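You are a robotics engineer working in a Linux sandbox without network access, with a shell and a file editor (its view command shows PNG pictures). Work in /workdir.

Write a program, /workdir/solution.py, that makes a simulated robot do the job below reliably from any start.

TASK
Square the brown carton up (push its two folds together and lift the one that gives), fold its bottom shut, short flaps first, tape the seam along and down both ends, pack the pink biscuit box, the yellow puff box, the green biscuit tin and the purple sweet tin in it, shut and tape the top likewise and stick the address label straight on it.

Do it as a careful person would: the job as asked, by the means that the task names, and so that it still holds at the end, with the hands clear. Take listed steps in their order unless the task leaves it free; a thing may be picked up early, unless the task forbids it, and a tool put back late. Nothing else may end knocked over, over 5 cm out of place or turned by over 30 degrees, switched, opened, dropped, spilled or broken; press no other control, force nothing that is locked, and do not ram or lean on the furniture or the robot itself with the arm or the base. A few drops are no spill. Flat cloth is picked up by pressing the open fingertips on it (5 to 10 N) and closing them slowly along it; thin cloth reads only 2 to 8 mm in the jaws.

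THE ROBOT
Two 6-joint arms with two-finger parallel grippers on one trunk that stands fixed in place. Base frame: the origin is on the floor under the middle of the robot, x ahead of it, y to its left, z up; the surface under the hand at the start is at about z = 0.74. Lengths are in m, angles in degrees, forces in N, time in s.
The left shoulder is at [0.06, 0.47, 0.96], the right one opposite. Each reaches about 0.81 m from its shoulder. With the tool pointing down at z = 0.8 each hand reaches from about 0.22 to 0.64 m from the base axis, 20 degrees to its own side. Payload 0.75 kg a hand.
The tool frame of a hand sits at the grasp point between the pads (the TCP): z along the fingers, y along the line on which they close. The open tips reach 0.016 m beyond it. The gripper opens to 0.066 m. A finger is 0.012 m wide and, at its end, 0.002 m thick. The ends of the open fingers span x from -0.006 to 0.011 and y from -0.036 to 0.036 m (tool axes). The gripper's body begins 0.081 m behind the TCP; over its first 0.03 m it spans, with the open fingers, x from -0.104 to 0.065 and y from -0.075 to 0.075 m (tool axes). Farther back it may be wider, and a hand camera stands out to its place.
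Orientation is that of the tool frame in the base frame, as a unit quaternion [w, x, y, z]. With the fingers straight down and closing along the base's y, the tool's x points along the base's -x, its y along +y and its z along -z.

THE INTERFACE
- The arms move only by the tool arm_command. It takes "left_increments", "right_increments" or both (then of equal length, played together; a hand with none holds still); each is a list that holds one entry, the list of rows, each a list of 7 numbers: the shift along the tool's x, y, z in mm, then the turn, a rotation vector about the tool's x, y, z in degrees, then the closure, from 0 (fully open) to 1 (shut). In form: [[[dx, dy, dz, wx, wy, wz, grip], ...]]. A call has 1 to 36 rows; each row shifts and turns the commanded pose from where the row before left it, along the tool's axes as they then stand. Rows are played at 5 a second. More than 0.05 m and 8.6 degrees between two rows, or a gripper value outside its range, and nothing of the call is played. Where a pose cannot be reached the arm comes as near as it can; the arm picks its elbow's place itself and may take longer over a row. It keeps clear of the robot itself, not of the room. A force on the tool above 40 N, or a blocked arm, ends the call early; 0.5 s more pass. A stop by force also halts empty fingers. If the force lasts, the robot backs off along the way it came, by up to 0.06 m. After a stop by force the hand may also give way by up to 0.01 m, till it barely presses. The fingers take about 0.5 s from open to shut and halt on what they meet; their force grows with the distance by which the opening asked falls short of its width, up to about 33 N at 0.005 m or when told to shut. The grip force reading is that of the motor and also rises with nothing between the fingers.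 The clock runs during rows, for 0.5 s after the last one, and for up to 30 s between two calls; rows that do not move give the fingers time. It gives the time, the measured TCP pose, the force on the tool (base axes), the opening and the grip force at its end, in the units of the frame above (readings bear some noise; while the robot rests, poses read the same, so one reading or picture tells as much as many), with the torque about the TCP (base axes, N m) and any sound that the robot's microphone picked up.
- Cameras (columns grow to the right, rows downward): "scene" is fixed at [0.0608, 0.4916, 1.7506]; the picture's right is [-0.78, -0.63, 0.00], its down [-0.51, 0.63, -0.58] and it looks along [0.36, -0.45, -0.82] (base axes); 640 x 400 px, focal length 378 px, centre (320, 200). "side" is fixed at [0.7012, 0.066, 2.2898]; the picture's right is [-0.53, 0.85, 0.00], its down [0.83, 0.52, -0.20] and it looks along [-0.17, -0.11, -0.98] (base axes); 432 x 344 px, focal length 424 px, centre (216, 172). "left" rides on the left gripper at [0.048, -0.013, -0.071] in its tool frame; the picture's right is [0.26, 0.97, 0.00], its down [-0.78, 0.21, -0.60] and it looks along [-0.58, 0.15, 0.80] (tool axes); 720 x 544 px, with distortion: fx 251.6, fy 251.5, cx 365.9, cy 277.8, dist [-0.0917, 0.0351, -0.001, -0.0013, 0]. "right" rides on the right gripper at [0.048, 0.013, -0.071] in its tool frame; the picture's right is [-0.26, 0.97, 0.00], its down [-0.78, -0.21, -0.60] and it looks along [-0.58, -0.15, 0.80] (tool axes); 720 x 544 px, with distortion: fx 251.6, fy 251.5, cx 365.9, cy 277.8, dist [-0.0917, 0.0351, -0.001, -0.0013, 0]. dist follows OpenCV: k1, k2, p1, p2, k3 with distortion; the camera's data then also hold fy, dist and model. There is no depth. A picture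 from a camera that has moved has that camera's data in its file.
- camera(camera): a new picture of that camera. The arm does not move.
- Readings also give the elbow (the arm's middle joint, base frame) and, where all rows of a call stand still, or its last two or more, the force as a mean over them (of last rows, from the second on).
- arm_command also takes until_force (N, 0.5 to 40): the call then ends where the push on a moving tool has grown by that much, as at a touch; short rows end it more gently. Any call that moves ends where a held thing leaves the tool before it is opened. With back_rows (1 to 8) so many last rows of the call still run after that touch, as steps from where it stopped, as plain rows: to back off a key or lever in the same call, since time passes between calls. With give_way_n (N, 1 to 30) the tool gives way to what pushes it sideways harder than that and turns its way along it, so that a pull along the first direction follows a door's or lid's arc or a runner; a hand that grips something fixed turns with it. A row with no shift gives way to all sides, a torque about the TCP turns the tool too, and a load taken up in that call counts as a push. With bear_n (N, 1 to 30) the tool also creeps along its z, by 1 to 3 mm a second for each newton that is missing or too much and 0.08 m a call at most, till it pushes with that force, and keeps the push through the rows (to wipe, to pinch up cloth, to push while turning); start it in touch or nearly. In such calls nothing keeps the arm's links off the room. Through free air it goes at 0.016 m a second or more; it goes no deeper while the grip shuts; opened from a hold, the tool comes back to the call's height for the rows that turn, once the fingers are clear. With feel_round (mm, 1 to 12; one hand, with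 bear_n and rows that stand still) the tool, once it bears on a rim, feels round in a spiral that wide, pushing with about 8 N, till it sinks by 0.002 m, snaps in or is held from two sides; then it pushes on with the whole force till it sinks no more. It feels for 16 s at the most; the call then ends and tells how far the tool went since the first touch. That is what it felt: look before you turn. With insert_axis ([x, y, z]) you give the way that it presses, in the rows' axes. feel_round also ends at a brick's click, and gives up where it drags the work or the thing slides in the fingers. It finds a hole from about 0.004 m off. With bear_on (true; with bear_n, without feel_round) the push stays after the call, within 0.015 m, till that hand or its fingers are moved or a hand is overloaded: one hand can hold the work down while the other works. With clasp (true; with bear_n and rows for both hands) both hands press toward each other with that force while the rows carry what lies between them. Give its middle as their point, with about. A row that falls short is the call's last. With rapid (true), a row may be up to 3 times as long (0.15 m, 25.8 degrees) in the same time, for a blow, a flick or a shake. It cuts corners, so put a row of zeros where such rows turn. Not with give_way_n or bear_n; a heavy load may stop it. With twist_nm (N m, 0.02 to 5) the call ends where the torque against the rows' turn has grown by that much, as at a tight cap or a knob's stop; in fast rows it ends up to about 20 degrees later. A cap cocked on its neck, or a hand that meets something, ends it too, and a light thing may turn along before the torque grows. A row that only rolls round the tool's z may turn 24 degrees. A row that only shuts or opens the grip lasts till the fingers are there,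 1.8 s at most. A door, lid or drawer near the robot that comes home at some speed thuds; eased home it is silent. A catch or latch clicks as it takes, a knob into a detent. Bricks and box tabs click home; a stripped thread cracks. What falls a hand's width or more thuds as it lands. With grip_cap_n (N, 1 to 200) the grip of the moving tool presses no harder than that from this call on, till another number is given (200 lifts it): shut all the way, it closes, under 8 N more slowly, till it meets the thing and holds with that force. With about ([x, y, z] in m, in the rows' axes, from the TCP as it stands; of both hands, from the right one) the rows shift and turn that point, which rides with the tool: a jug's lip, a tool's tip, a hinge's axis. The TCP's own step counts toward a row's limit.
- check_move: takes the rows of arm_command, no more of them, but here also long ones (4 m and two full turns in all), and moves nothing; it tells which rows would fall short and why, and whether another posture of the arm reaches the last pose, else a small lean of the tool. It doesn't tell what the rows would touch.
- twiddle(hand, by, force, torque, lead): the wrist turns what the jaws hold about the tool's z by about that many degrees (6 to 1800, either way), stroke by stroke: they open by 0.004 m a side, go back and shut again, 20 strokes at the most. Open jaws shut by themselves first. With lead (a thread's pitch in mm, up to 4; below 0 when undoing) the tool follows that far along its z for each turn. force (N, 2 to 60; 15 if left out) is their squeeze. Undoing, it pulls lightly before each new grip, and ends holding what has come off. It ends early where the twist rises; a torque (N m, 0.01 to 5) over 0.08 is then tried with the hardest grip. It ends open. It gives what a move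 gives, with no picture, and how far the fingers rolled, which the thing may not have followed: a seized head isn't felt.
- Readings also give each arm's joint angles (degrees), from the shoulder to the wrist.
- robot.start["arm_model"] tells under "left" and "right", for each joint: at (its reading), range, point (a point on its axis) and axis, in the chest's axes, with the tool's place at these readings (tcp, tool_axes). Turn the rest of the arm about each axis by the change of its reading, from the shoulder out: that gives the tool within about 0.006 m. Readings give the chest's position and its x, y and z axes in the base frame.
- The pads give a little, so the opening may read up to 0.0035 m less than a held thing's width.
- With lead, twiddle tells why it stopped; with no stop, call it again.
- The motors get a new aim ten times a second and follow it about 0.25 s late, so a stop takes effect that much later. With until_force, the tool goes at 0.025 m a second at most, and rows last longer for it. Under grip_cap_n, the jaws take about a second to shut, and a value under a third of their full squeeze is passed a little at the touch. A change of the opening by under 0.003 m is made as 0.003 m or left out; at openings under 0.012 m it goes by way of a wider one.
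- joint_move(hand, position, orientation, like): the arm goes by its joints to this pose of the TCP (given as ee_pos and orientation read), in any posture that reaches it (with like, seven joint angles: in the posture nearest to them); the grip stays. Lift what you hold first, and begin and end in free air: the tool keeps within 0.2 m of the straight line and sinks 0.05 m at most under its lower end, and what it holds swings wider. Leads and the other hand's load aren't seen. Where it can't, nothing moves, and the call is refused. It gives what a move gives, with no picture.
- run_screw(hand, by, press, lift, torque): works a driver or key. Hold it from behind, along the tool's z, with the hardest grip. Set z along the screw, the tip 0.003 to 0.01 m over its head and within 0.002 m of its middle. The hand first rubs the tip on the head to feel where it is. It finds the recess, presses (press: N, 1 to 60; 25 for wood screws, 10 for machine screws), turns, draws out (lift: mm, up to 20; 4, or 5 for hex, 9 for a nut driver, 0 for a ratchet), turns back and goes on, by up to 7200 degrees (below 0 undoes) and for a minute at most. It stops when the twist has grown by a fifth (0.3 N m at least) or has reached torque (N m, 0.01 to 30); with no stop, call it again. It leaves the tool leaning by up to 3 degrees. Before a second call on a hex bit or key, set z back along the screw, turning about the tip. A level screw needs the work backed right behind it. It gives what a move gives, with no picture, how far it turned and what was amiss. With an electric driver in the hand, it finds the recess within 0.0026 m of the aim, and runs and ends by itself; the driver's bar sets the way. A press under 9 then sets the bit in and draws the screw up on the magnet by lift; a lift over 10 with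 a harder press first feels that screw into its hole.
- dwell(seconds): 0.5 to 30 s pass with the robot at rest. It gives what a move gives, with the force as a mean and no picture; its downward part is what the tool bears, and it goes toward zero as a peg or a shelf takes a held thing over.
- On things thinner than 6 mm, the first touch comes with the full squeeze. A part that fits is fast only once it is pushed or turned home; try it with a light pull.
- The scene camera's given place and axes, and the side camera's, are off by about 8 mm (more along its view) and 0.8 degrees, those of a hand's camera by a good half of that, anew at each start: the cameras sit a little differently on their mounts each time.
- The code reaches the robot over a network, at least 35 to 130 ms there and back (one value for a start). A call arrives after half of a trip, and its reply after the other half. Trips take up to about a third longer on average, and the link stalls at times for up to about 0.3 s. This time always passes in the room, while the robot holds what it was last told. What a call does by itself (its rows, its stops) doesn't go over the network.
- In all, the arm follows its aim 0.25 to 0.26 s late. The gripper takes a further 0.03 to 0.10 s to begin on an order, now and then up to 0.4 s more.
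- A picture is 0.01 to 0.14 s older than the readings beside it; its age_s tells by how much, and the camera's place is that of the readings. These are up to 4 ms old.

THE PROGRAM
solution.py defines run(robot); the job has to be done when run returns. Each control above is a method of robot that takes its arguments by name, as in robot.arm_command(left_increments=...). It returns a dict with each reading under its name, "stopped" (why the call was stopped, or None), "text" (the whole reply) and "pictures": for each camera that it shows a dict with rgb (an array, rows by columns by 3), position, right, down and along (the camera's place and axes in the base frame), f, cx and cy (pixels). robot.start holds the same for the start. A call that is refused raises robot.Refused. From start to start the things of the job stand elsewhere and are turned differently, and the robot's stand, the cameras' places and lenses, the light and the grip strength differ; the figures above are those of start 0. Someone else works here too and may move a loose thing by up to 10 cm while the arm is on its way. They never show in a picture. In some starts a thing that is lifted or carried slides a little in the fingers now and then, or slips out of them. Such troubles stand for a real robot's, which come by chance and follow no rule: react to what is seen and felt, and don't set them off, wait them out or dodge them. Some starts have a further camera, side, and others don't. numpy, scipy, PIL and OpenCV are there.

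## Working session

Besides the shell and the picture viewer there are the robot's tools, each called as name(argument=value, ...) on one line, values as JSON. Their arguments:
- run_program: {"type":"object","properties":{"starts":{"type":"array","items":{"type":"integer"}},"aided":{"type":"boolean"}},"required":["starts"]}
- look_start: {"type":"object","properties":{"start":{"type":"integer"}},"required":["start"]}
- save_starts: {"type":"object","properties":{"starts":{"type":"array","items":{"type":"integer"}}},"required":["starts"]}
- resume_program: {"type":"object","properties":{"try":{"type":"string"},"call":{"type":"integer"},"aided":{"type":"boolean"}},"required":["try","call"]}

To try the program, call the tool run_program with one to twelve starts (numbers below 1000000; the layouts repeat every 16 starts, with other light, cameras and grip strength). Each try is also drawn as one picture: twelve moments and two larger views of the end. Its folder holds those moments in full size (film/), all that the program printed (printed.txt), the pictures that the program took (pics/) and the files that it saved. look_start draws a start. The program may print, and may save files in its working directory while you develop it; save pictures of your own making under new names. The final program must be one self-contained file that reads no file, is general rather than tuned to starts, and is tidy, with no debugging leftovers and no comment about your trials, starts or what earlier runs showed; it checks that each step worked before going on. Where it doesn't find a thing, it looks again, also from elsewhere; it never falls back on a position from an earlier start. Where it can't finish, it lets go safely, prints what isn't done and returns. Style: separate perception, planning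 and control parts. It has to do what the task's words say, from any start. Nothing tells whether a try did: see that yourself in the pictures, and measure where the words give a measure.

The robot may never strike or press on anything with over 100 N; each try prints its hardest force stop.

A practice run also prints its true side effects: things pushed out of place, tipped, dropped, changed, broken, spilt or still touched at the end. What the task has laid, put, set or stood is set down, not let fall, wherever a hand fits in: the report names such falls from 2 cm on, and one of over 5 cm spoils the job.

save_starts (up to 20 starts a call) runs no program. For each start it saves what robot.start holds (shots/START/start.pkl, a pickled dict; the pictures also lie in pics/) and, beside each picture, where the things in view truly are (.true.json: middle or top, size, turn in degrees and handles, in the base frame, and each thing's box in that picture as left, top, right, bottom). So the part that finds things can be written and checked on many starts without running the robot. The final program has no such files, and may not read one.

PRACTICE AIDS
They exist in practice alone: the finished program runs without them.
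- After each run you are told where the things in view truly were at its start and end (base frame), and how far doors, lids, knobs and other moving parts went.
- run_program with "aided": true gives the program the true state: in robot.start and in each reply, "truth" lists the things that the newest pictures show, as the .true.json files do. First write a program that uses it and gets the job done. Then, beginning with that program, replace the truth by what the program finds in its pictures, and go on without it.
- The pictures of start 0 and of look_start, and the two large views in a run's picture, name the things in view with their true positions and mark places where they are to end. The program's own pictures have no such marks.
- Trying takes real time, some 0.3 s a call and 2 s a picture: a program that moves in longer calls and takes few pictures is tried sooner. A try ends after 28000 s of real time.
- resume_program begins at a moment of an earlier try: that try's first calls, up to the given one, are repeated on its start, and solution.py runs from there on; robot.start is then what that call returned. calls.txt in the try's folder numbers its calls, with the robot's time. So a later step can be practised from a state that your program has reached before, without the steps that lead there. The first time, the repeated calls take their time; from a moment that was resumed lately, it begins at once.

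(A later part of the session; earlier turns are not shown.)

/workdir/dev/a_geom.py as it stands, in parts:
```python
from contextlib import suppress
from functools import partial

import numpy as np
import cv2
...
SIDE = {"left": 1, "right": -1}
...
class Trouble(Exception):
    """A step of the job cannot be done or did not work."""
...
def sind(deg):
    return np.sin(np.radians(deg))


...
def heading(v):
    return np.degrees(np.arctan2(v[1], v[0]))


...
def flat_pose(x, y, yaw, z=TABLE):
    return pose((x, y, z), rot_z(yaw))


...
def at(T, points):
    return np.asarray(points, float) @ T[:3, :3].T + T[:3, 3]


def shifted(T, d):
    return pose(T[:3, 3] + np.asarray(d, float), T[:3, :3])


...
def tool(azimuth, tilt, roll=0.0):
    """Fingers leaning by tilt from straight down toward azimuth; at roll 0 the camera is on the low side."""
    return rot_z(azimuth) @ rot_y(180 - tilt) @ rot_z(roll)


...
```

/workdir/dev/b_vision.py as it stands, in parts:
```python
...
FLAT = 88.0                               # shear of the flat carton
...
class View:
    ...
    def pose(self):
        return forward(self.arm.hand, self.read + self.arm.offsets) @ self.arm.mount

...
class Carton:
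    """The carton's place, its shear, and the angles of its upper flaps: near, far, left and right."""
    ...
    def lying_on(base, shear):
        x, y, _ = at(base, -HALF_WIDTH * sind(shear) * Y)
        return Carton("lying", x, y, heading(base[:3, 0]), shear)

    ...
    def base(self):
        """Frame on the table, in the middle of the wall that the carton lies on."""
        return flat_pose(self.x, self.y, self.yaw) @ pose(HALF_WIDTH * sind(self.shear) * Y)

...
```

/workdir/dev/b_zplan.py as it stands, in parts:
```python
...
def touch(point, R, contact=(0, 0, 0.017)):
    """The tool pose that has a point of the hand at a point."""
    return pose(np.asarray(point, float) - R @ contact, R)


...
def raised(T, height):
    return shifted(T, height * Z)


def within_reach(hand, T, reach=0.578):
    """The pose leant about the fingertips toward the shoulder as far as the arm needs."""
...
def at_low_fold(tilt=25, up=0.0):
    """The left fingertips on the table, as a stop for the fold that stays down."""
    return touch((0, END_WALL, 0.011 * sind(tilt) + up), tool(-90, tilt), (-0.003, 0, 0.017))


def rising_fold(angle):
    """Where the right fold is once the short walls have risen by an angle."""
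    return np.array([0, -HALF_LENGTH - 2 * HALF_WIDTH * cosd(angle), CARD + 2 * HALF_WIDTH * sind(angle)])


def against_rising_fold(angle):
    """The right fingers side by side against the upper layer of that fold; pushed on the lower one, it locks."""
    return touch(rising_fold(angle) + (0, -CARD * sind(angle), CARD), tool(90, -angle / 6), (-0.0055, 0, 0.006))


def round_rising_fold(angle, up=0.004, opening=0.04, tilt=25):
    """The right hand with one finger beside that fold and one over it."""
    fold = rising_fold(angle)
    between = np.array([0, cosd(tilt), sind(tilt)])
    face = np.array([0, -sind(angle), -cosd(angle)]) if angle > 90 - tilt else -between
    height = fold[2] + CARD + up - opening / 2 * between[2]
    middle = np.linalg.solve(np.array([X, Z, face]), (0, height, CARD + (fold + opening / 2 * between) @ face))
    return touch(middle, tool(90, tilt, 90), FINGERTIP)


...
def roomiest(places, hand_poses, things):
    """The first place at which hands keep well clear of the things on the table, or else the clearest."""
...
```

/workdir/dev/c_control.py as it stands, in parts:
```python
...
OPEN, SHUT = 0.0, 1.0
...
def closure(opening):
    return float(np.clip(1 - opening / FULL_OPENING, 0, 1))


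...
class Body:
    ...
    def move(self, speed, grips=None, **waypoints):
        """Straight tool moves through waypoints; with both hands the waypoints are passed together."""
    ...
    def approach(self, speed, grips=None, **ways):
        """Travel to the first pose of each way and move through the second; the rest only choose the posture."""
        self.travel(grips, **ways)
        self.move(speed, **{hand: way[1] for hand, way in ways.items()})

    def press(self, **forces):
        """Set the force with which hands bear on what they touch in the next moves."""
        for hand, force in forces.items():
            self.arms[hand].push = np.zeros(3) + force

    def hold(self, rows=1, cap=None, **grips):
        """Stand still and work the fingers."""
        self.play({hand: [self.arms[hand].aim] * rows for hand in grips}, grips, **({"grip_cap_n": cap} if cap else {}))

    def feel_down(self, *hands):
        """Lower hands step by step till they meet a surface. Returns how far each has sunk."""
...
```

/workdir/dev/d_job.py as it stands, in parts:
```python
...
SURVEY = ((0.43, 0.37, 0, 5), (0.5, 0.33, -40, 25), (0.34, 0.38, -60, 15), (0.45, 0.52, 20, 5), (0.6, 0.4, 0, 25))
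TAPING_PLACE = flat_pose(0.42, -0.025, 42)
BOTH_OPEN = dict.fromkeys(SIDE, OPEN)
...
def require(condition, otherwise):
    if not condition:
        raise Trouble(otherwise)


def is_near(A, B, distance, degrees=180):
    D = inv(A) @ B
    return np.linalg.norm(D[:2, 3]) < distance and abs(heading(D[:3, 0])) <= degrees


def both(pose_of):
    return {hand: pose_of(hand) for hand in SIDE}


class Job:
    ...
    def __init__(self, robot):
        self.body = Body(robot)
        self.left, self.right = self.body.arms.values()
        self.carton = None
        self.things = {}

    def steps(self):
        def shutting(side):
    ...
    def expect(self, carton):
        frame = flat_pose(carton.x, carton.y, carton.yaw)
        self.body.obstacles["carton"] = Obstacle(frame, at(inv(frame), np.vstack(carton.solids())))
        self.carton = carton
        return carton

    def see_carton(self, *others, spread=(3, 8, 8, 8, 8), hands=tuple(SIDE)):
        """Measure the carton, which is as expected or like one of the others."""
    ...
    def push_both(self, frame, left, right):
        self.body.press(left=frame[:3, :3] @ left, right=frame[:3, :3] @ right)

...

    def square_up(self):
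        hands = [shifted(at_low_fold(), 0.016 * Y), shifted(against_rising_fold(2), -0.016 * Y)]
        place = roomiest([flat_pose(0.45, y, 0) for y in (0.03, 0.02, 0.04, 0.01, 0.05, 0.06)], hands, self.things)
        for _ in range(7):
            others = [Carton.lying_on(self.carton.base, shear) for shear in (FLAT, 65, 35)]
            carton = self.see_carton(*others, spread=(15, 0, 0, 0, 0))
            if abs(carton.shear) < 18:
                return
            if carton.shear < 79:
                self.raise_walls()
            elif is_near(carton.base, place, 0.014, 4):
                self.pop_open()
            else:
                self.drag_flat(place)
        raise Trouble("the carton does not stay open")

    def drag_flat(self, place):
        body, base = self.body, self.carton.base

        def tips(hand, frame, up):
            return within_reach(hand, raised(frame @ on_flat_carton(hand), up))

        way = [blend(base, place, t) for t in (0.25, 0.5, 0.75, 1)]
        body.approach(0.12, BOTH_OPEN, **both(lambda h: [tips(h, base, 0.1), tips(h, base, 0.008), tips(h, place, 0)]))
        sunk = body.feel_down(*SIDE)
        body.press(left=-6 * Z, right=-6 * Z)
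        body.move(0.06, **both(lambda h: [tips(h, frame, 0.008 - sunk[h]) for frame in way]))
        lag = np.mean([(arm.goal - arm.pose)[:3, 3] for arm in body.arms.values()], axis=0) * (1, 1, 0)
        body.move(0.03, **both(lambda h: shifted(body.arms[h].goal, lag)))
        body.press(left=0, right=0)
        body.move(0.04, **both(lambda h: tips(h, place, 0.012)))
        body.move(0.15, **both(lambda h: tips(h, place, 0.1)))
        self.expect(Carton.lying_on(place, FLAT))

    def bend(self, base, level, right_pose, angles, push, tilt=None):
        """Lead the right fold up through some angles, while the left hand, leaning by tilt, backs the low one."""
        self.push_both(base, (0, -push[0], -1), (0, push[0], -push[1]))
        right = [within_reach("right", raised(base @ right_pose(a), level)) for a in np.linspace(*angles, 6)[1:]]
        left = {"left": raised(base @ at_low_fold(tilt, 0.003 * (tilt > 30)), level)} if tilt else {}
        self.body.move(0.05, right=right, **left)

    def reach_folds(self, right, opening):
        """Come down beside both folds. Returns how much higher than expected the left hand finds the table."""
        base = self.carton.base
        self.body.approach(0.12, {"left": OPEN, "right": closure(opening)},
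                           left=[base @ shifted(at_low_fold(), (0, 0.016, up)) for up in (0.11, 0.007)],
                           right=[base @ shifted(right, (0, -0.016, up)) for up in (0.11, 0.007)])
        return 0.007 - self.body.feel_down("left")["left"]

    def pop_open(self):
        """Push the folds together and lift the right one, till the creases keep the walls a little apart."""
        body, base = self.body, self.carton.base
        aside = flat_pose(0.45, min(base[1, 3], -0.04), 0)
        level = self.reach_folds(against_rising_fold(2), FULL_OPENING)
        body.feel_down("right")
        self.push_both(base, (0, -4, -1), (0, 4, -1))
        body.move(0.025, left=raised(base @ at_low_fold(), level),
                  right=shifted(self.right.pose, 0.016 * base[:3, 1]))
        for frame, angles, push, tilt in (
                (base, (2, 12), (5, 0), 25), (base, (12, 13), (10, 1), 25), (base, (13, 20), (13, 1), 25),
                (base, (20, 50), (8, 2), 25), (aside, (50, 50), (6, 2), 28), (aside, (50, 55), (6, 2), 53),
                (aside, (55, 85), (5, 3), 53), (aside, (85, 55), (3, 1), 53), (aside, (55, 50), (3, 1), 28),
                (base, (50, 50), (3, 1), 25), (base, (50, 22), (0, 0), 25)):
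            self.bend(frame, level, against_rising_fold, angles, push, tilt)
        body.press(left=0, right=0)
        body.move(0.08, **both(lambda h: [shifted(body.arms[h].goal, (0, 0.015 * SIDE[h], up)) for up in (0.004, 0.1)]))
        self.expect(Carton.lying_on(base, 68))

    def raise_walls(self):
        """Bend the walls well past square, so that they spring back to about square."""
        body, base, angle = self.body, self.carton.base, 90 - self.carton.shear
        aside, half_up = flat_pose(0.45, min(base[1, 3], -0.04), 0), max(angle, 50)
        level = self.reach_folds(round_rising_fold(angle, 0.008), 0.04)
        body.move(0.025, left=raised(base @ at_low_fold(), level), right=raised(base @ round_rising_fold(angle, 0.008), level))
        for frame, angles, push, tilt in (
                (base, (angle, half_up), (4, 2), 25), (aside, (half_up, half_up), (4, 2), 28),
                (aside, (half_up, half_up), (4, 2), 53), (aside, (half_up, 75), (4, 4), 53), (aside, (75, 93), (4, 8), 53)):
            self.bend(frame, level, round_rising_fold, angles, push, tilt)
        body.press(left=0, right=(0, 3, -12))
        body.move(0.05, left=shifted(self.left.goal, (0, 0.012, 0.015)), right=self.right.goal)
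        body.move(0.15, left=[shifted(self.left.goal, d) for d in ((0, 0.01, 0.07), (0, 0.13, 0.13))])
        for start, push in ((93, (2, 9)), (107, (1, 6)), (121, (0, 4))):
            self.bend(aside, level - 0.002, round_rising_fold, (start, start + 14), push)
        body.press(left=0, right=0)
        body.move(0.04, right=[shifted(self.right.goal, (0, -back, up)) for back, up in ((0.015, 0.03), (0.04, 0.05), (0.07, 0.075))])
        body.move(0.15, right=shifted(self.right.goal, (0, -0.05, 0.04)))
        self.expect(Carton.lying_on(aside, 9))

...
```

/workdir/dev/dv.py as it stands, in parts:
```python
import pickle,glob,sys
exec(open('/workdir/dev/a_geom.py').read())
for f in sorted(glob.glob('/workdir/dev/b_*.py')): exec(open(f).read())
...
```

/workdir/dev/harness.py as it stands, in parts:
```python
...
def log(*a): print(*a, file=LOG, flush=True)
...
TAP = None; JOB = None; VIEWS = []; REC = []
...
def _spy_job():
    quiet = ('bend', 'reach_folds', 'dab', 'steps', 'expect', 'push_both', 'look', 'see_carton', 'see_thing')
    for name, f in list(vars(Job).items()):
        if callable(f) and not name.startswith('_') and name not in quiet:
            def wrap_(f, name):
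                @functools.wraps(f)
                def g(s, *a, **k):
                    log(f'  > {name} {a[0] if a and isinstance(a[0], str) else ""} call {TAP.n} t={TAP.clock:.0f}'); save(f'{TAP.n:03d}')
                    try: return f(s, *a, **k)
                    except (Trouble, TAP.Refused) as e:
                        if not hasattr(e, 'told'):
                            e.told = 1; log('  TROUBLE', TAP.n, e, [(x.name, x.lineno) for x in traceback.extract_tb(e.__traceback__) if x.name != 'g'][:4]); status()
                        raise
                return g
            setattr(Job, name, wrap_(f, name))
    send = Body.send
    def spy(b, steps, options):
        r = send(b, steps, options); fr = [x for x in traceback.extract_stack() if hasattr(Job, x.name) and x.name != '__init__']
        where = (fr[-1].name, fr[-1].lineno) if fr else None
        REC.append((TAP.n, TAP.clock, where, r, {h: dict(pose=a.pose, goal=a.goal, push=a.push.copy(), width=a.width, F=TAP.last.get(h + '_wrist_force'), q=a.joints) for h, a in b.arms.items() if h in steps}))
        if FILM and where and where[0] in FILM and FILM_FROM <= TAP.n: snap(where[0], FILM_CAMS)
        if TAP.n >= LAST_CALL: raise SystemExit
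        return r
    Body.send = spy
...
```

```bash
cd /workdir/dev; cat b_vision.py
```

```text
# ======================================================================
# Perception
# ======================================================================

BOXES, TINS = ("pink biscuit box", "yellow puff box"), ("green biscuit tin", "purple sweet tin")
GUN, LABEL = "tape gun", "address label"
CARD, FLAP, HALF_LENGTH, HALF_WIDTH, HALF_HEIGHT, SHORT_DROP = 0.0035, 0.075, 0.11, 0.075, 0.048, 0.004
BOX_SIZE, TIN_SIZE, BOARD = (0.09, 0.052, 0.036), (0.056, 0.056, 0.037), 0.008
LABEL_SIZE, FEEDER_TOP = (0.114, 0.076, 0.0004), TABLE + 0.075
GUN_MIDDLE = TABLE + 0.029
TABLE_TINT = np.array([-0.22, -0.2])      # log(red / green) and log(blue / green) in white light
FLAT = 88.0                               # shear of the flat carton
WORK_AREA = np.array([(0.1, -0.7), (0.85, 0.7)])
CALIBRATION_SPREAD = (0.7, 1, 1, 2.5, 2.5, 2.5, 3, 3, 5, 0.4, 0.4, 0.4)     # joints (degrees), mount (mm, degrees)
CORNERS = np.array([(x, y, z) for x in (-1, 1) for y in (-1, 1) for z in (-1, 1)], float)
RING = np.array([(cosd(a), sind(a), z) for z in (-1, 1) for a in range(0, 360, 15)])


def ramp(value, width):
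    return np.clip(value / width, -1, 1)


class View:
    """A hand camera's picture, freed of distortion, with the joint readings that place it."""

    def __init__(self, picture, arm, in_the_way=()):
        self.arm, self.read, self.in_the_way = arm, arm.read.copy(), in_the_way
        self.focal = np.array([picture["f"], picture["fy"]])
        self.centre = np.array([picture["cx"], picture["cy"]])
        lens = np.c_[np.r_[np.diag(self.focal), [[0, 0]]], np.r_[self.centre, 1]]
        rgb = cv2.undistort(np.ascontiguousarray(picture["rgb"]), lens, np.asarray(picture["dist"], float))
        rgb = cv2.GaussianBlur(rgb.astype(np.float32), (0, 0), 0.8) + 6
        self.light = rgb.mean(axis=2)
        self.raw_tint = np.log(rgb[..., ::2] / rgb[..., 1:2])

    @property
    def pose(self):
        return forward(self.arm.hand, self.read + self.arm.offsets) @ self.arm.mount

    @property
    def tint(self):
        unclipped = np.clip((258 - self.light[..., None]) / 25, 0, 1)
        return np.moveaxis(self.raw_tint - unclipped * self.arm.cast.astype(np.float32), 2, 0)

    @property
    def hidden(self):
        ahead = [solid[at(inv(self.pose), solid)[:, 2] > 0.04] for solid in self.in_the_way]
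        hulls = [cv2.convexHull(np.float32(self.project(solid)))[:, 0] for solid in ahead if len(solid)]
        return (paint(hulls, self.light.shape) > 0) | self.arm.blind

    @property
    def lit(self):
        return np.clip((self.light - 24) / 22, 0, 1) * ~self.hidden

    def project(self, points, camera=None):
        camera = self.pose if camera is None else camera
        local = (points - camera[:3, 3]) @ camera[:3, :3]
        return self.centre + self.focal * local[..., :2] / np.maximum(local[..., 2:], 0.02)

    def at_height(self, pixel, z):
        ray = self.pose[:3, :3] @ np.r_[(pixel - self.centre) / self.focal, 1]
        return self.pose[:3, 3] + ray * (z - self.pose[2, 3]) / min(ray[2], -0.05)


def sample(image, pixels):
    return map_coordinates(image, [pixels[..., 1], pixels[..., 0]], order=1)


def learn_camera(arm, views):
    """A camera's colour cast from the table's green, and the part of its picture that the fingers hide."""
    tints = np.vstack([view.raw_tint[::6, ::6][view.light[::6, ::6] > 80] for view in views])
    table = TABLE_TINT
    for width in (0.2, 0.15, 0.1, 0.07, 0.07):
        table = np.median(tints[np.linalg.norm(tints - table, axis=1) < width], axis=0)
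    arm.cast = table - TABLE_TINT
    dark = np.percentile([view.light for view in views], 65, axis=0) < 50
    arm.blind = cv2.dilate(cv2.morphologyEx(dark.astype(np.uint8), cv2.MORPH_OPEN, np.ones((5, 5))), np.ones((9, 9))) > 0


# Colour evidence: +1 on the thing, -1 on its surroundings, 0 where the picture doesn't tell.

def brown(view):
    red, blue = view.tint
    return ramp(np.minimum(red + 0.01, -0.1 - blue), 0.12) * view.lit


def pink(view):
    red, blue = view.tint
    return ramp(np.minimum(red - 0.02, np.minimum(blue + 0.08 + 0.35 * red, 0.9 * red + 0.05 - blue)), 0.08) * view.lit


def yellow(view):
    red, blue = view.tint
    return ramp(np.minimum(np.minimum(red + 0.1, -0.06 - blue), 3 * (0.02 - 0.3 * blue - red)), 0.1) * view.lit


def blue_or_orange(view):
    red, blue = view.tint
    return ramp(np.maximum(np.minimum(blue - 0.1, -0.2 - red), np.minimum(red + 0.03, -0.08 - blue)), 0.12) * view.lit


def white(view):
    red, blue = view.tint
    bright = view.light / np.percentile(view.light, 99.5) - 0.68
    return ramp(np.minimum(bright, np.minimum(red + 0.14, blue + 0.22)), 0.08) * ~view.hidden


def glare(view):
    red, blue = view.tint
    bright = view.light / np.percentile(view.light, 99.5) - 0.8
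    return ramp(np.minimum(bright, np.minimum(0.12 - np.abs(red - 0.03), 0.2 - np.abs(blue))), 0.06) * ~view.hidden


def block(T, size, centre=(0, 0, 0)):
    return at(T, CORNERS * size / 2 + centre)


def drum(T, size, centre=(0, 0, 0)):
    return at(T, RING * size / 2 + centre)


# Shapes, as convex solids. The goods and the label have their frame in the middle of their top.

def box_shape(T):
    return [block(T, BOX_SIZE, (0, 0, -BOX_SIZE[2] / 2))]


def tin_shape(T):
    return [drum(T, TIN_SIZE, (0, 0, -TIN_SIZE[2] / 2))]


def label_shape(T):
    return [block(T, LABEL_SIZE)]


def gun_shape(T):
    return [block(T, (0.15, 0.022, 0.023), (-0.079, -0.0175, 0)), drum(T, (0.11, 0.11, 0.047), (0.0367, 0.009, 0.002))]


class Carton:
    """The carton's place, its shear, and the angles of its upper flaps: near, far, left and right."""

    def __init__(self, stance, x, y, yaw, shear, flaps=(0, 0, 0, 0)):
        self.stance, self.x, self.y, self.yaw, self.shear = stance, x, y, yaw, shear
        self.flaps = np.array(flaps, float)

    @staticmethod
    def lying_on(base, shear):
        x, y, _ = at(base, -HALF_WIDTH * sind(shear) * Y)
        return Carton("lying", x, y, heading(base[:3, 0]), shear)

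    @staticmethod
    def standing(stance, place, flaps):
        return Carton(stance, *place[:2, 3], heading(place[:3, 0]), 0.0, flaps)

    def with_flaps(self, *flaps):
        return self.like(np.r_[self.numbers[:4], flaps])

    @property
    def numbers(self):
        return np.r_[self.x, self.y, self.yaw, self.shear, self.flaps]

    def like(self, numbers):
        return Carton(self.stance, *numbers[:4], numbers[4:8])

    @property
    def middle(self):
        """Frame in the middle of the walls: y along the long ones, z toward the upper opening."""
        if self.stance == "lying":
            return pose((self.x, self.y, TABLE + CARD + HALF_WIDTH * cosd(self.shear)), rot_z(self.yaw) @ rot_y(-90))
        legs = FLAP + 0.001 if self.stance == "bottom up" else 0.0025
        return flat_pose(self.x, self.y, self.yaw, TABLE + legs + HALF_HEIGHT)

    @property
    def base(self):
        """Frame on the table, in the middle of the wall that the carton lies on."""
        return flat_pose(self.x, self.y, self.yaw) @ pose(HALF_WIDTH * sind(self.shear) * Y)

    @property
    def rim(self):
        """Frame in the middle of the upper opening, level with the hinges of the long flaps."""
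        return self.middle @ pose(HALF_HEIGHT * Z)

    def solids(self):
        across = np.array([cosd(self.shear), -sind(self.shear), 0])
        outward = np.array([-X, X, np.cross(Z, across), np.cross(across, Z)])
        along = np.array([Y, Y, across, across])
        centres = np.array([-HALF_WIDTH * across, HALF_WIDTH * across, HALF_LENGTH * Y, -HALF_LENGTH * Y])
        centres = centres + outward * CARD / 2
        length = np.repeat([HALF_LENGTH, HALF_WIDTH], 2)[:, None]
        height = np.repeat([HALF_HEIGHT, HALF_HEIGHT - SHORT_DROP], 2)[:, None]
        panels = [(centres, along * length, outward * CARD / 2, height * Z)]
        for end, angles in ((1, self.flaps[:, None]), (-1, np.full((4, 1), 90.0 * (self.stance == "upright")))):
            way, face = end * cosd(angles) * Z - sind(angles) * outward, end * sind(angles) * Z + cosd(angles) * outward
            panels.append((centres + end * height * Z + way * FLAP / 2, along * (length - 0.003), face * CARD / 2,
                           way * FLAP / 2))
        centre, *halves = (np.vstack(part) for part in zip(*panels))
        return list(at(self.middle, centre[:, None] + CORNERS @ np.stack(halves, axis=1)))


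def paint(hulls, shape, scale=1.0):
    mask = np.zeros(shape, np.uint8)
    for hull in hulls:
        cv2.fillConvexPoly(mask, np.int32(np.clip(hull * scale, -2000, 2000) * 16), 1, shift=4)
    return mask


def hulls_of(view, solids, camera=None):
    """The picture's pixels of all corners, and for each solid the numbers of the corners on its outline."""
    pixels = view.project(np.vstack(solids), camera)
    starts = np.cumsum([0] + [len(solid) for solid in solids])
    return pixels, [a + cv2.convexHull(np.float32(pixels[a:b]), returnPoints=False)[:, 0]
                    for a, b in zip(starts, starts[1:])]


class Outline:
    """Points along a model's outline in a view, each matched with the nearest edge of the evidence."""

    def __init__(self, view, evidence, solids, camera, reach):
        pixels, hulls = hulls_of(view, solids, camera)
        first, second = np.concatenate(hulls), np.concatenate([np.roll(hull, -1) for hull in hulls])
        side = pixels[second] - pixels[first]
        length = np.linalg.norm(side, axis=1)
        counts = np.where(length > 3, np.minimum(np.ceil(length / 6), 80), 0).astype(int)
        edge = np.repeat(np.arange(len(first)), counts)
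        share = np.concatenate([(np.arange(n) + 0.5) / max(n, 1) for n in counts])[:, None]
        point = pixels[first[edge]] + share * side[edge]
        normal = side[edge, ::-1] * (1, -1) / length[edge, None]
        inside = np.all((point > 8) & (point < np.array(evidence.shape[::-1]) - 8), axis=1)
        free = inside & (sample(paint([pixels[h] for h in hulls], evidence.shape), point + 2 * normal) == 0)
        edge, share, point, normal = edge[free], share[free], point[free], normal[free]

        steps = np.arange(-reach - 4, reach + 5)
        profile = sample(evidence, point[:, None] + steps[:, None] * normal[:, None])
        count = 2 * reach + 2
        window = [profile[:, k:k + count] for k in range(8)]
        crossing = (window[3] > 0) & (window[4] <= 0) & (sum(window[:3]) > 1.0) & (sum(window[5:]) < -1.0)
        offset = steps[3:3 + count] + window[3] / np.maximum(window[3] - window[4], 1e-6)
        nearest = np.where(crossing, np.abs(offset), np.inf).argmin(axis=1)[:, None]
        found, offset = (np.take_along_axis(a, nearest, 1)[:, 0] for a in (crossing, offset))
        self.agree = int(np.sum(found & (np.abs(offset) < 2.5)))
        self.clash = int(np.sum(~(found & (np.abs(offset) < 2.5))
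                                & ((profile[:, reach] < -0.6) | (profile[:, reach + 8] > 0.6))))
        self.first, self.second = first[edge[found]], second[edge[found]]
        self.share, self.normal = share[found], normal[found]
        self.target = point[found] + offset[found, None] * self.normal

    def misses(self, pixels):
        point = pixels[self.first] * (1 - self.share) + pixels[self.second] * self.share
        return np.sum((point - self.target) * self.normal, axis=1)


def fit_outline(views, evidence, shape, start, spread, cameras=None, reaches=(24, 14, 8, 4, 3), prior=None):
    """The numbers that lay a shape's outline on the edges seen, and how many points agree and clash."""
    start, spread = np.asarray(start, float), np.asarray(spread, float)
    prior = start if prior is None else prior
    free = np.flatnonzero(spread)
    fixed_cameras = [view.pose for view in views]
    cameras = cameras or (lambda numbers: fixed_cameras)

    def numbers_of(steps):
        return prior + np.bincount(free, steps * spread[free], len(start))

    def outlines_of(numbers, reach):
        return [Outline(view, image, shape(numbers), camera, reach)
                for view, image, camera in zip(views, evidence, cameras(numbers))]

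    def misses(steps):
        numbers = numbers_of(steps)
        corners = np.vstack(shape(numbers))
        return np.concatenate([outline.misses(view.project(corners, camera))
                               for outline, view, camera in zip(outlines, views, cameras(numbers))])

    steps = (start - prior)[free] / spread[free]
    for reach in reaches:
        outlines, noise = outlines_of(numbers_of(steps), reach), max(1.0, reach / 5)
        for _ in range(3):
            miss = misses(steps)
            slope = np.array([misses(steps + 0.01 * e) - miss for e in np.eye(len(free))]) / 0.01
            weighted = slope / (noise ** 2 + miss ** 2) / 8
            steps = steps - np.linalg.solve(weighted @ slope.T + np.eye(len(free)), weighted @ miss + steps)
    outlines = outlines_of(numbers_of(steps), 4)
    return numbers_of(steps), sum(o.agree for o in outlines), sum(o.clash for o in outlines)


def best_overlap(views, evidence, shape, candidates, steps):
    """The best of some candidates by how much of the evidence they cover, improved by a pattern search."""
    small = [cv2.resize(image, None, fx=0.25, fy=0.25, interpolation=cv2.INTER_AREA) for image in evidence]
    cameras = [view.pose for view in views]

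    def overlap(numbers):
        solids, total = shape(numbers), 0.0
        for view, image, camera in zip(views, small, cameras):
            pixels, hulls = hulls_of(view, solids, camera)
            total += float(np.vdot(image, paint([pixels[h] - 1.5 for h in hulls], image.shape, 0.25)))
        return total

    score, best = max(((overlap(c), np.asarray(c, float)) for c in candidates), key=lambda pair: pair[0])
    for scale in (1.0, 0.5, 0.25):
        for _ in range(12):
            before = score
            for step in (sign * scale * row for row in np.diag(steps) if row.any() for sign in (1, -1)):
                trial = overlap(best + step)
                if trial > score:
                    score, best = trial, best + step
            if score == before:
                break
    return best


def blobs(view, evidence, z, count=3):
    """Where the largest patches of evidence lie on the table, if they are at a height z."""
    mask = cv2.morphologyEx(np.uint8(evidence > 0.3), cv2.MORPH_OPEN, np.ones((3, 3)))
    _, _, stats, centres = cv2.connectedComponentsWithStats(cv2.morphologyEx(mask, cv2.MORPH_CLOSE, np.ones((7, 7))))
    places = [view.at_height(centres[k], z)[:2] for k in 1 + np.argsort(-stats[1:, 4]) if stats[k, 4] > 60]
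    return [p for p in places if np.all((p > WORK_AREA[0]) & (p < WORK_AREA[1]))][:count]


def fits_well(agree, clash, least=40):
    return agree >= least and clash <= 0.35 * agree


def calibrate(views):
    """Find both arms' joint offsets and camera mounts from views of the flat carton, and return that carton."""
    arms = list(dict.fromkeys(view.arm for view in views))
    for arm in arms:
        learn_camera(arm, [view for view in views if view.arm is arm])
    evidence = [brown(view) for view in views]
    flat = Carton("lying", 0, 0, 0, FLAT)

    def shape(numbers):
        return flat.like(numbers).solids()

    def cameras(numbers):
        errors = dict(zip(arms, numbers[8:].reshape(-1, 12)))
        mounts = {arm: camera_mount(arm.hand) @ small_pose(errors[arm][6:]) for arm in arms}
        return [forward(v.arm.hand, v.read + errors[v.arm][:6]) @ mounts[v.arm] for v in views]

    places = [p for view, image in zip(views, evidence) for p in blobs(view, image, TABLE, 1)]
    if not places:
        return None
    candidates = [(*np.median(places, axis=0), yaw, *flat.numbers[3:]) for yaw in range(-90, 90, 15)]
    rough = best_overlap(views, evidence, shape, candidates, (0.02, 0.02, 6, 0, 0, 0, 0, 0))
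    numbers, agree, clash = fit_outline(
        views, evidence, shape, np.r_[rough, np.zeros(12 * len(arms))],
        np.r_[0.04, 0.04, 8, np.zeros(5), np.tile(CALIBRATION_SPREAD, len(arms))], cameras, (50, 36, 24, 14, 8, 6, 4, 3))
    if not fits_well(agree, 2 * clash, 30 * len(views)):
        return None
    for arm, errors in zip(arms, numbers[8:].reshape(-1, 12)):
        arm.offsets, arm.mount = errors[:6], camera_mount(arm.hand) @ small_pose(errors[6:])
    return flat.like(numbers)


def find_carton(views, guesses, spread):
    """The carton as whichever guess fits the views best once it is adjusted within a spread, or None."""
    evidence, found = [brown(view) for view in views], []
    for guess in guesses:
        def shape(numbers):
            return guess.like(numbers).solids()

        shifts = [np.r_[x, y, np.zeros(6)] for x in (0, -0.06, 0.06) for y in (0, -0.06, 0.06)]
        steps = np.r_[0.016, 0.016, 6, spread[0] / 2, np.zeros(4)]
        rough = best_overlap(views, evidence, shape, guess.numbers + np.array(shifts), steps)
        for start in (guess.numbers, rough):
            numbers, agree, clash = fit_outline(views, evidence, shape, start, np.r_[0.03, 0.03, 10, spread])
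            found.append((agree - clash, agree, clash, guess.like(numbers)))
    _, agree, clash, carton = max(found, key=lambda entry: entry[0])
    return carton if fits_well(agree, clash, 50 * len(views)) else None


def find_shape(view, colour, shape_at, height, period, glossy=False):
    """The frame of a thing that lies flat with that frame at a known height, or None."""
    def shape(numbers):
        return shape_at(flat_pose(*numbers, height))

    own = colour(view)
    evidence, found = [np.maximum(own, glare(view)) if glossy else own], []
    for place in blobs(view, own, height, 4):
        candidates = [(*place, yaw) for yaw in range(-period // 2, period // 2, 15)]
        rough = best_overlap([view], evidence, shape, candidates, (0.012, 0.012, 8))
        numbers, agree, clash = fit_outline([view], evidence, shape, rough, (0.01, 0.01, 8), reaches=(12, 8, 4, 3))
        pixels, hulls = hulls_of(view, shape(numbers))
        if fits_well(agree, clash, 25) and np.mean(own[paint([pixels[h] for h in hulls], own.shape) > 0] > 0.3) > 0.2:
            found.append((agree - 2 * clash, *numbers))
    if not found:
        return None
    _, x, y, yaw = max(found)
    return flat_pose(x, y, wrap(yaw, period), height)


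def from_above(view, image, frame, half, step):
    """An image of a view as it lies on the plane of a frame; x grows with the rows and y with the columns."""
    axes = [np.arange(-h, h + step / 2, step) for h in half]
    grid = np.stack([*np.meshgrid(*axes, indexing="ij"), np.zeros([len(axis) for axis in axes])], axis=-1)
    pixels = np.float32(view.project(at(frame, grid)))
    return cv2.remap(np.float32(image), pixels[..., 0], pixels[..., 1], cv2.INTER_LINEAR)


def find_tin(view, purple, height):
    """The frame of the purple or the green tin, found by the golden rim of its lid, or None."""
    red, blue = view.tint
    middle = pose(view.at_height(view.centre * (1, 0.6), height))
    gold, lid = (from_above(view, image * view.lit, middle, (0.25, 0.25), 0.001) for image in (red - blue, blue))
    ridge = np.clip(cv2.morphologyEx(gold, cv2.MORPH_TOPHAT, np.ones((7, 7))) / 0.25, 0, 1)
    radius = np.hypot(*np.mgrid[-36:37, -36:37])
    rim, around, inside = (np.float32(m / m.sum()) for m in (abs(radius - 26.5) < 1.2, abs(radius - 33) < 2, radius < 20))
    score = cv2.filter2D(ridge, -1, rim - around) * ((cv2.filter2D(lid, -1, inside) > 0) == purple)
    best = np.unravel_index(score.argmax(), score.shape)
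    return shifted(middle, np.r_[np.array(best) / 1000 - 0.25, 0]) if score[best] > 0.42 else None


def find_thing(view, name, floor=TABLE + BOARD):
    if name in BOXES:
        return find_shape(view, pink if "pink" in name else yellow, box_shape, floor + BOX_SIZE[2], 180, True)
    if name in TINS:
        return find_tin(view, "purple" in name, floor + TIN_SIZE[2])
    if name == GUN:
        return find_shape(view, blue_or_orange, gun_shape, GUN_MIDDLE, 360)
    return find_shape(view, white, label_shape, FEEDER_TOP, 180)


def tape_cover(view, face, half):
    """For each 2 mm along a strip on a face: 1 if tape lies on it, 0 if it is bare, and nan if it can't be told."""
    red, blue = view.tint
    gold, lit, light = (from_above(view, image, face, (0.06, half), 0.002) for image in (red - blue, view.lit, view.light))
    card = np.r_[0:10, 51:61]
    strip = slice(27, 34)
    clear = (lit[strip].min(axis=0) > 0.5) & (light[strip].max(axis=0) < 235) & (lit[card].mean(axis=0) > 0.3)
    richer = gold[strip].min(axis=0) - np.sum(gold[card] * lit[card], axis=0) / (lit[card].sum(axis=0) + 1e-6)
    return np.where(clear, richer > 0.12, np.nan)
```

```bash
cd /workdir/dev; cat > x2.py <<'E'
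RESUME="/workdir/runs/078_start2/state_110.pkl"
def thin(s,tilt,h):
    op=max(0,h/sind(tilt)-0.004); R=tool(-90*s,tilt,-90*s); k=np.sign(R[:,1]@(0,-s,0)); return touch((0,0,h),R,(0.0025,k*(op/2+0.002),0.017)),op
def EXPERIMENT(j):
    b=j.body; c=j.see_carton(spread=(0,0,0,0,0)); j.drag_flat(flat_pose(0.45,0.03,0)); c=j.see_carton(spread=(0,0,0,0,0)); off=np.array([c.x,c.y])-np.array(TAP.truth['brown carton']['centre'][:2])+(0,0.075); log('off',off); off*=0
    V=[(28,3.3,23,8.7),(28,3.3,23,10),(28,3.3,23,7.5),(28,2,23,8.7),(28,4.5,23,8.7),(32,3.3,26,8.7),(28,3.3,19,8.7)]
    for tl,hl,tr,hr in V:
        t=TAP.truth['brown carton right wall']; a=TAP.truth['brown carton right wall']['axis']; yaw=heading(-np.array(a)); base=flat_pose(*(np.array(t['centre'][:2])+off),yaw)@pose((0,0.185,0))
        Lp,wl=thin(1,tl,hl/1000); Rp,wr=thin(-1,tr,hr/1000)
        Lp=shifted(Lp,(0,0.11,0)); Rp=shifted(Rp,(0,-0.26,0))
        b.approach(0.12,{'left':closure(wl),'right':closure(wr)},left=[base@shifted(Lp,(0,0.012,u)) for u in (0.09,0.006)],right=[base@shifted(Rp,(0,-0.012,u)) for u in (0.09,0.006)])
        b.feel_down(*SIDE); L0,R0=j.left.pose,j.right.pose; z0=R0[2,3]; lv=[round((P[2,3]-(base@Q)[2,3])*1000,1) for P,Q in ((L0,Lp),(R0,Rp))]
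        L0=pose((*(base@Lp)[:2,3],L0[2,3]),(base@Lp)[:3,:3]); R0=pose((*(base@Rp)[:2,3],z0),(base@Rp)[:3,:3])
        j.push_both(base,(0,-5,-2),(0,5,-1.5)); b.move(0.02,left=L0,right=R0); b.hold(2,left=j.left.grip,right=j.right.grip); h=j.right.pose[2,3]-z0
        gap=lambda: round(((j.left.pose-j.left.goal)-(j.right.pose-j.right.goal))[1,3]*1000)
        out=[gap()]
        j.push_both(base,(0,-5,-2),(0,5,0)); b.move(0.03,left=L0,right=raised(R0,0.022)); out.append(gap()); TAP.camera(camera='right'); out.append(TAP.truth['brown carton right wall']['now'])
        for f in (7,9,11,13,16)*int(out[1]>-9):
            j.push_both(base,(0,-f,-2),(0,f,-0.08*f)); b.hold(4,left=j.left.grip,right=j.right.grip); TAP.camera(camera='right')
            t=TAP.truth['brown carton right wall']; out.append((f,t['now'],t['centre'][2],TAP.last['right_wrist_force'][1],gap()))
            if t['now']>4 or gap()<-12: break
        log((tl,hl,tr,hr),'w',j.left.width,j.right.width,'lv',lv,'h',round(h*1000,1),out,(j.right.pose[:3,3]-t['centre']).round(3))
        j.push_both(base,(0,-2,-1),(0,2,0)); b.move(0.04,left=L0,right=R0); b.press(left=0,right=0)
        b.move(0.08,**both(lambda h:[shifted(b.arms[h].goal,(0,0.012*SIDE[h],u)) for u in (0.002,0.09)])); TAP.camera(camera='right')
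E
./mk x2.py; ls ../runs | tail -14
```

```text
076_start11
076_start4
076_start5
076_start7
076_start9
077_start2
078_start2
079_start2
080_start2
081_start2
082_start2
083_start2
084_start2
dry
```

resume_program(try="078_start2", call=110, aided=true)

```text
start 2: the program ran to its end; ended at 301 s after 160 calls; force stops 0; side effects: none; picture: runs/085_start2/film.png
truly, at the start (base frame, m): brown carton middle [0.45, 0.045, 0.742], turned -90.0 degrees; pink biscuit box middle [0.372, 0.39, 0.766], turned -90.0 degrees; brown carton inside top [0.407, 0.045, 0.818], turned -90.0 degrees; yellow puff box middle [0.468, 0.39, 0.766], turned -90.0 degrees; green biscuit tin middle [0.372, 0.282, 0.766], turned -90.0 degrees; purple sweet tin middle [0.468, 0.282, 0.766], turned -90.0 degrees; address label middle [0.654, -0.345, 0.815], turned -90.0 degrees; order board middle [0.42, 0.345, 0.744], turned -90.0 degrees; brown carton back bottom flap middle [0.363, -0.105, 0.751], turned to 0.0 degrees (shut 90.0, open 0.0); brown carton front bottom flap middle [0.363, 0.045, 0.742], turned to 0.0 degrees (shut 90.0, open 0.0); brown carton left bottom flap middle [0.367, 0.08, 0.748], turned to 0.0 degrees (shut 90.0, open 0.0); brown carton right bottom flap middle [0.367, -0.14, 0.744], turned to -0.0 degrees (shut 90.0, open 0.0); brown carton back wall middle [0.45, -0.105, 0.751], turned to 178.0 degrees (shut 90.0, open 0.0); brown carton left wall middle [0.45, 0.08, 0.748], turned to 2.0 degrees (shut 90.0, open 0.0); brown carton right wall middle [0.45, -0.14, 0.744], turned to 2.0 degrees (shut 90.0, open 0.0); brown carton back top flap middle [0.536, -0.105, 0.751], turned to 0.0 degrees (shut 90.0, open 0.0)
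truly, at the end (base frame, m): pink biscuit box middle [0.372, 0.39, 0.766], turned -90.0 degrees; brown carton inside top [0.428, 0.049, 0.818], turned -92.0 degrees; yellow puff box middle [0.468, 0.39, 0.766], turned -90.0 degrees; green biscuit tin middle [0.372, 0.282, 0.766], turned -90.0 degrees; purple sweet tin middle [0.459, 0.253, 0.766], turned -92.0 degrees; address label middle [0.654, -0.345, 0.815], turned -90.0 degrees; brown carton left wall middle [0.472, 0.082, 0.748], turned to 2.0 degrees (shut 90.0, open 0.0); blue tape gun middle [0.46, -0.369, 0.769], turned 10.0 degrees; brown carton right wall middle [0.463, -0.138, 0.744], turned to 2.0 degrees (shut 90.0, open 0.0); brown carton left bottom flap middle [0.389, 0.086, 0.748], turned to 0.0 degrees (shut 90.0, open 0.0); brown carton left top flap middle [0.554, 0.079, 0.748], turned to 0.0 degrees (shut 90.0, open 0.0); brown carton right top flap middle [0.545, -0.141, 0.744], turned to -0.0 degrees (shut 90.0, open 0.0); brown carton right bottom flap middle [0.38, -0.134, 0.744], turned to -0.0 degrees (shut 90.0, open 0.0); brown carton back wall middle [0.464, -0.102, 0.751], turned to 178.0 degrees (shut 90.0, open 0.0); brown carton front bottom flap middle [0.384, 0.051, 0.742], turned to 0.2 degrees (shut 90.0, open 0.0); brown carton back top flap middle [0.551, -0.106, 0.751], turned to 0.0 degrees (shut 90.0, open 0.0)
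truly, parts that move: brown carton back bottom flap turns from 90 (shut) to 0 (open) degrees: 0 at the start, 0 to 0 on the way, 0 at the end; brown carton front bottom flap turns from 90 (shut) to 0 (open) degrees: 0 at the start, 0 to 0.2 on the way, 0.2 at the end; brown carton left bottom flap turns from 90 (shut) to 0 (open) degrees: 0 at the start, 0 to 0 on the way, 0 at the end; brown carton right bottom flap turns from 90 (shut) to 0 (open) degrees: -0 at the start, -0 to -0 on the way, -0 at the end; brown carton back wall turns from 90 (shut) to 0 (open) degrees: 178 at the start, 170.1 to 178 on the way, 178 at the end; brown carton left wall turns from 90 (shut) to 0 (open) degrees: 2 at the start, 2 to 10 on the way, 2 at the end; brown carton right wall turns from 90 (shut) to 0 (open) degrees: 2 at the start, 2 to 10 on the way, 2 at the end; brown carton back top flap turns from 90 (shut) to 0 (open) degrees: 0 at the start, 0 to 0 on the way, 0 at the end
```

```bash
cd /workdir/dev; W=330 ./lg
```

```text
085_start2/
 carton [113, 114] ('lying', [0.447, -0.033], [0, 88, 0, 0, 0, 0]) (313, 1, 100) 0.1s | mid [ 0.45 -0.03 0.746] yaw 0.0 tilt 0 lw=2 
 > drag_flat call 114 t=158
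 carton [127, 128] ('lying', [0.451, -0.044], [-1, 88, 0, 0, 0, 0]) (295, 0, 100) 0.1s | mid [ 0.452 -0.036 0.746] yaw 0.0 tilt 0 lw=2 
off [ 0.001 -0.014]
(28, 3.3, 23, 8.7) w 0.002 0.0172 lv [np.float64(-1.9), np.float64(-1.3)] h 0.5 [1, -2, 2.0, (7, 2.0, 0.76, -7.5, -3), (9, 2.0, 0.76, -6.8, -3), (11, 2.0, 0.761, -7.7, -3), (13, 9.9, 0.755, -10.4, -5)] [ 0. -0.09 0.025]
(28, 3.3, 23, 10) w 0.002 0.0198 lv [np.float64(-1.6), np.float64(-1.1)] h 0.4 [-2, -3, 2.0, (7, 2.0, 0.759, -6.7, -3), (9, 2.0, 0.759, -8.2, -4), (11, 3.3, 0.759, -10.4, -4), (13, 9.5, 0.754, -13.0, -5)] [-0.002 -0.091 0.026]
(28, 3.3, 23, 7.5) w 0.0023 0.0142 lv [np.float64(-1.7), np.float64(-1.1)] h 0.2 [0, -3, 2.0, (7, 2.0, 0.76, -4.8, -3), (9, 2.0, 0.76, -7.8, -3), (11, 5.8, 0.757, -8.5, -4)] [-0.001 -0.089 0.022]
(28, 2, 23, 8.7) w 0.0 0.0168 lv [np.float64(-2.4), np.float64(-1.1)] h -0.1 [-2, -3, 2.0, (7, 2.0, 0.76, -6.6, -4), (9, 2.0, 0.76, -8.6, -4), (11, 2.4, 0.76, -9.5, -4), (13, 9.6, 0.754, -11.4, -6)] [ 0.001 -0.089 0.025]
(28, 4.5, 23, 8.7) w 0.0046 0.0172 lv [np.float64(-1.7), np.float64(-0.9)] h -0.1 [-1, -3, 2.0, (7, 2.0, 0.76, -6.0, -3), (9, 2.0, 0.76, -7.0, -3), (11, 7.7, 0.756, -8.7, -4)] [-0.002 -0.09 0.024]
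(32, 3.3, 26, 8.7) w 0.0036 0.0135 lv [np.float64(4.7), np.float64(1.7)] h -0.9 [-7, -8, 2.0, (7, 2.0, 0.762, -4.3, -8), (9, 2.0, 0.762, -8.2, -8), (11, 2.0, 0.762, -8.9, -9), (13, 2.0, 0.762, -10.9, -9), (16, 2.0, 0.762, -12.9, -10)] [-0.005 -0.09 0.021]
(28, 3.3, 19, 8.7) w 0.0007 0.0211 lv [np.float64(1.2), np.float64(-1.0)] h -0.1 [-2, -4, 2.0, (7, 2.0, 0.76, -8.1, -4), (9, 2.0, 0.761, -8.5, -4), (11, 10.0, 0.755, -8.8, -6)] [-0.005 -0.092 0.025]
end 270 301.1 mid [ 0.457 -0.028 0.746] yaw 0.0 tilt 0 lw=2 
```

```bash
cd /workdir/dev; python3 - <<'E'
import re
p=open('b_zplan.py').read()
a=p.index('def against_rising_fold'); b=p.index('def round_rising_fold')
p=p[:a]+'''def in_rising_fold(angle, opening=0.02):
    """The inner right fingertip between the layers of that fold; the outer one, on the table, gives it its height."""
    return touch(rising_fold(angle), tool(90, 20, 90), (0.0025, -opening / 2 - 0.002, 0.017))


'''+p[b:]
open('b_zplan.py','w').write(p)
d=open('d_job.py').read()
a=d.index('    def square_up(self)'); b=d.index('    def drag_flat')
d=d[:a]+'''    def square_up(self):
        hands = [shifted(at_low_fold(), 0.016 * Y), shifted(in_rising_fold(2), -0.016 * Y)]
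        place = roomiest([flat_pose(0.45, y, 0) for y in (0.03, 0.02, 0.04, 0.01, 0.05, 0.06)], hands, self.things)
        for _ in range(7):
            others = [Carton.lying_on(self.carton.base, shear) for shear in (FLAT, 65, 35)]
            carton = self.see_carton(*others, spread=(15, 0, 0, 0, 0))
            if abs(carton.shear) < 18:
                return
            if carton.shear < 79:
                self.raise_walls()
            elif is_near(carton.base, place, 0.014, 4):
                self.pop_open(*next(self.squeezes))
            else:
                self.drag_flat(place)
        raise Trouble("the carton does not stay open")

'''+d[b:]
a=d.index('    def bend(self'); b=d.index('    def raise_walls')
d=d[:a]+'''    def bend(self, base, level, right_pose, angles, push, tilt=None):
        """Lead the right fold up through some angles, while the left hand, leaning by tilt, backs the low one."""
        self.push_both(base, (0, -push[0], -1.5), (0, push[0], -push[1]))
        right = [within_reach("right", raised(base @ right_pose(a), level["right"])) for a in np.linspace(*angles, 6)[1:]]
        left = {"left": raised(base @ at_low_fold(tilt, 0.003 * (tilt > 30)), level["left"])} if tilt else {}
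        self.body.move(0.05, right=right, **left)

    def reach_folds(self, base, right, opening, feeling):
        """Come down beside both folds. Returns how much higher than expected the feeling hands find the table."""
        self.body.approach(0.12, {"left": OPEN, "right": closure(opening)},
                           left=[base @ shifted(at_low_fold(), (0, 0.016, up)) for up in (0.11, 0.007)],
                           right=[base @ shifted(right, (0, -0.016, up)) for up in (0.11, 0.007)])
        sunk = self.body.feel_down(*feeling)
        require(min(sunk.values()) > 0, "the fingers have come down on something")
        return both(lambda h: 0.007 - sunk.get(h, sunk["left"]))

    def spread_of_hands(self):
        """How much farther apart the hands are than they would be on the folds of a carton that follows them."""
        return ((self.left.pose - self.left.goal) - (self.right.pose - self.right.goal))[1, 3]

    def pop_open(self, opening, force):
        """Push the folds together and lift the right one, till the creases keep the walls a little apart."""
        body, base = self.body, self.carton.base @ pose(-0.02 * X)
        aside, fold = flat_pose(0.43, min(base[1, 3], -0.04), 0), partial(in_rising_fold, opening=opening)
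        level = self.reach_folds(base, fold(2), opening, SIDE)
        self.push_both(base, (0, -5, -2), (0, 5, -1.5))
        body.move(0.02, left=raised(base @ at_low_fold(), level["left"]), right=raised(base @ fold(2), level["right"]))
        self.bend(base, level, fold, (2, 11), (5, 0), 25)
        require(self.spread_of_hands() > -0.011, "the folds are not between the fingers")
        for angles, push in (((11, 11), (9, 0.5)), ((11, 11), (12, 1)), ((11, 12), (force, 1)), ((12, 20), (force, 2)),
                             ((20, 24), (11, 2)), ((24, 45), (7, 2))):
            self.bend(base, level, fold, angles, push, 25)
        gave = abs(self.spread_of_hands()) < 0.014
        way = ((aside, (45, 50), (6, 3), 28), (aside, (50, 55), (6, 3), 53), (aside, (55, 85), (5, 5), 53),
               (aside, (85, 55), (3, 2), 53), (aside, (55, 50), (3, 1), 28), (base, (50, 50), (3, 1), 25),
               (base, (50, 22), (0, 0), 25)) if gave else ((base, (45, 3), (3, 0), 25),)
        for frame, angles, push, tilt in way:
            self.bend(frame, level, fold, angles, push, tilt)
        body.press(left=0, right=0)
        body.move(0.08, **both(lambda h: [shifted(body.arms[h].goal, (0, 0.015 * SIDE[h], up)) for up in (0.004, 0.1)]))
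        self.expect(Carton.lying_on(self.carton.base, 68 if gave else FLAT))

'''+d[b:]
d=d.replace('''        level = self.reach_folds(round_rising_fold(angle, 0.008), 0.04)
        body.move(0.025, left=raised(base @ at_low_fold(), level), right=raised(base @ round_rising_fold(angle, 0.008), level))''',
'''        level = self.reach_folds(base, round_rising_fold(angle, 0.008), 0.04, ["left"])
        body.move(0.025, left=raised(base @ at_low_fold(), level["left"]),
                  right=raised(base @ round_rising_fold(angle, 0.008), level["right"]))''')
d=d.replace("self.bend(aside, level - 0.002, round_rising_fold, (start, start + 14), push)","self.bend(aside, level, partial(round_rising_fold, up=0.002), (start, start + 14), push)")
d=d.replace("        self.things = {}\n","        self.things = {}\n        self.squeezes = cycle(SQUEEZES)\n",1)
d=d.replace("TAPING_PLACE =","SQUEEZES = ((0.02, 15), (0.017, 17), (0.023, 17))       # opening of the right fingers, force\nTAPING_PLACE =",1)
open('d_job.py','w').write(d)
g=open('a_geom.py').read().replace("from functools import partial\n","from functools import partial\nfrom itertools import cycle\n"); open('a_geom.py','w').write(g)
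h=open('harness.py').read().replace("quiet = ('bend',","quiet = ('spread_of_hands', 'bend',")
open('harness.py','w').write(h)
E
python3 - <<'E'
exec(open('/workdir/dev/dv.py').read())
T=in_rising_fold(2); print(T, at(T,[(0.0025,-0.012,0.017),(0.0025,0.012,0.017)]))
E
./mk 'TRIES=1; STOP=4; RESUME="/workdir/runs/078_start2/state_110.pkl"; FILM=("bend",); FILM_CAMS=("right",)'
```

```text
[[-1.    -0.     0.     0.002]
 [ 0.     0.94   0.342 -0.254]
 [-0.     0.342 -0.94   0.029]
 [ 0.     0.     0.     1.   ]] [[ 0.    -0.26   0.009]
 [ 0.    -0.237  0.017]]
```

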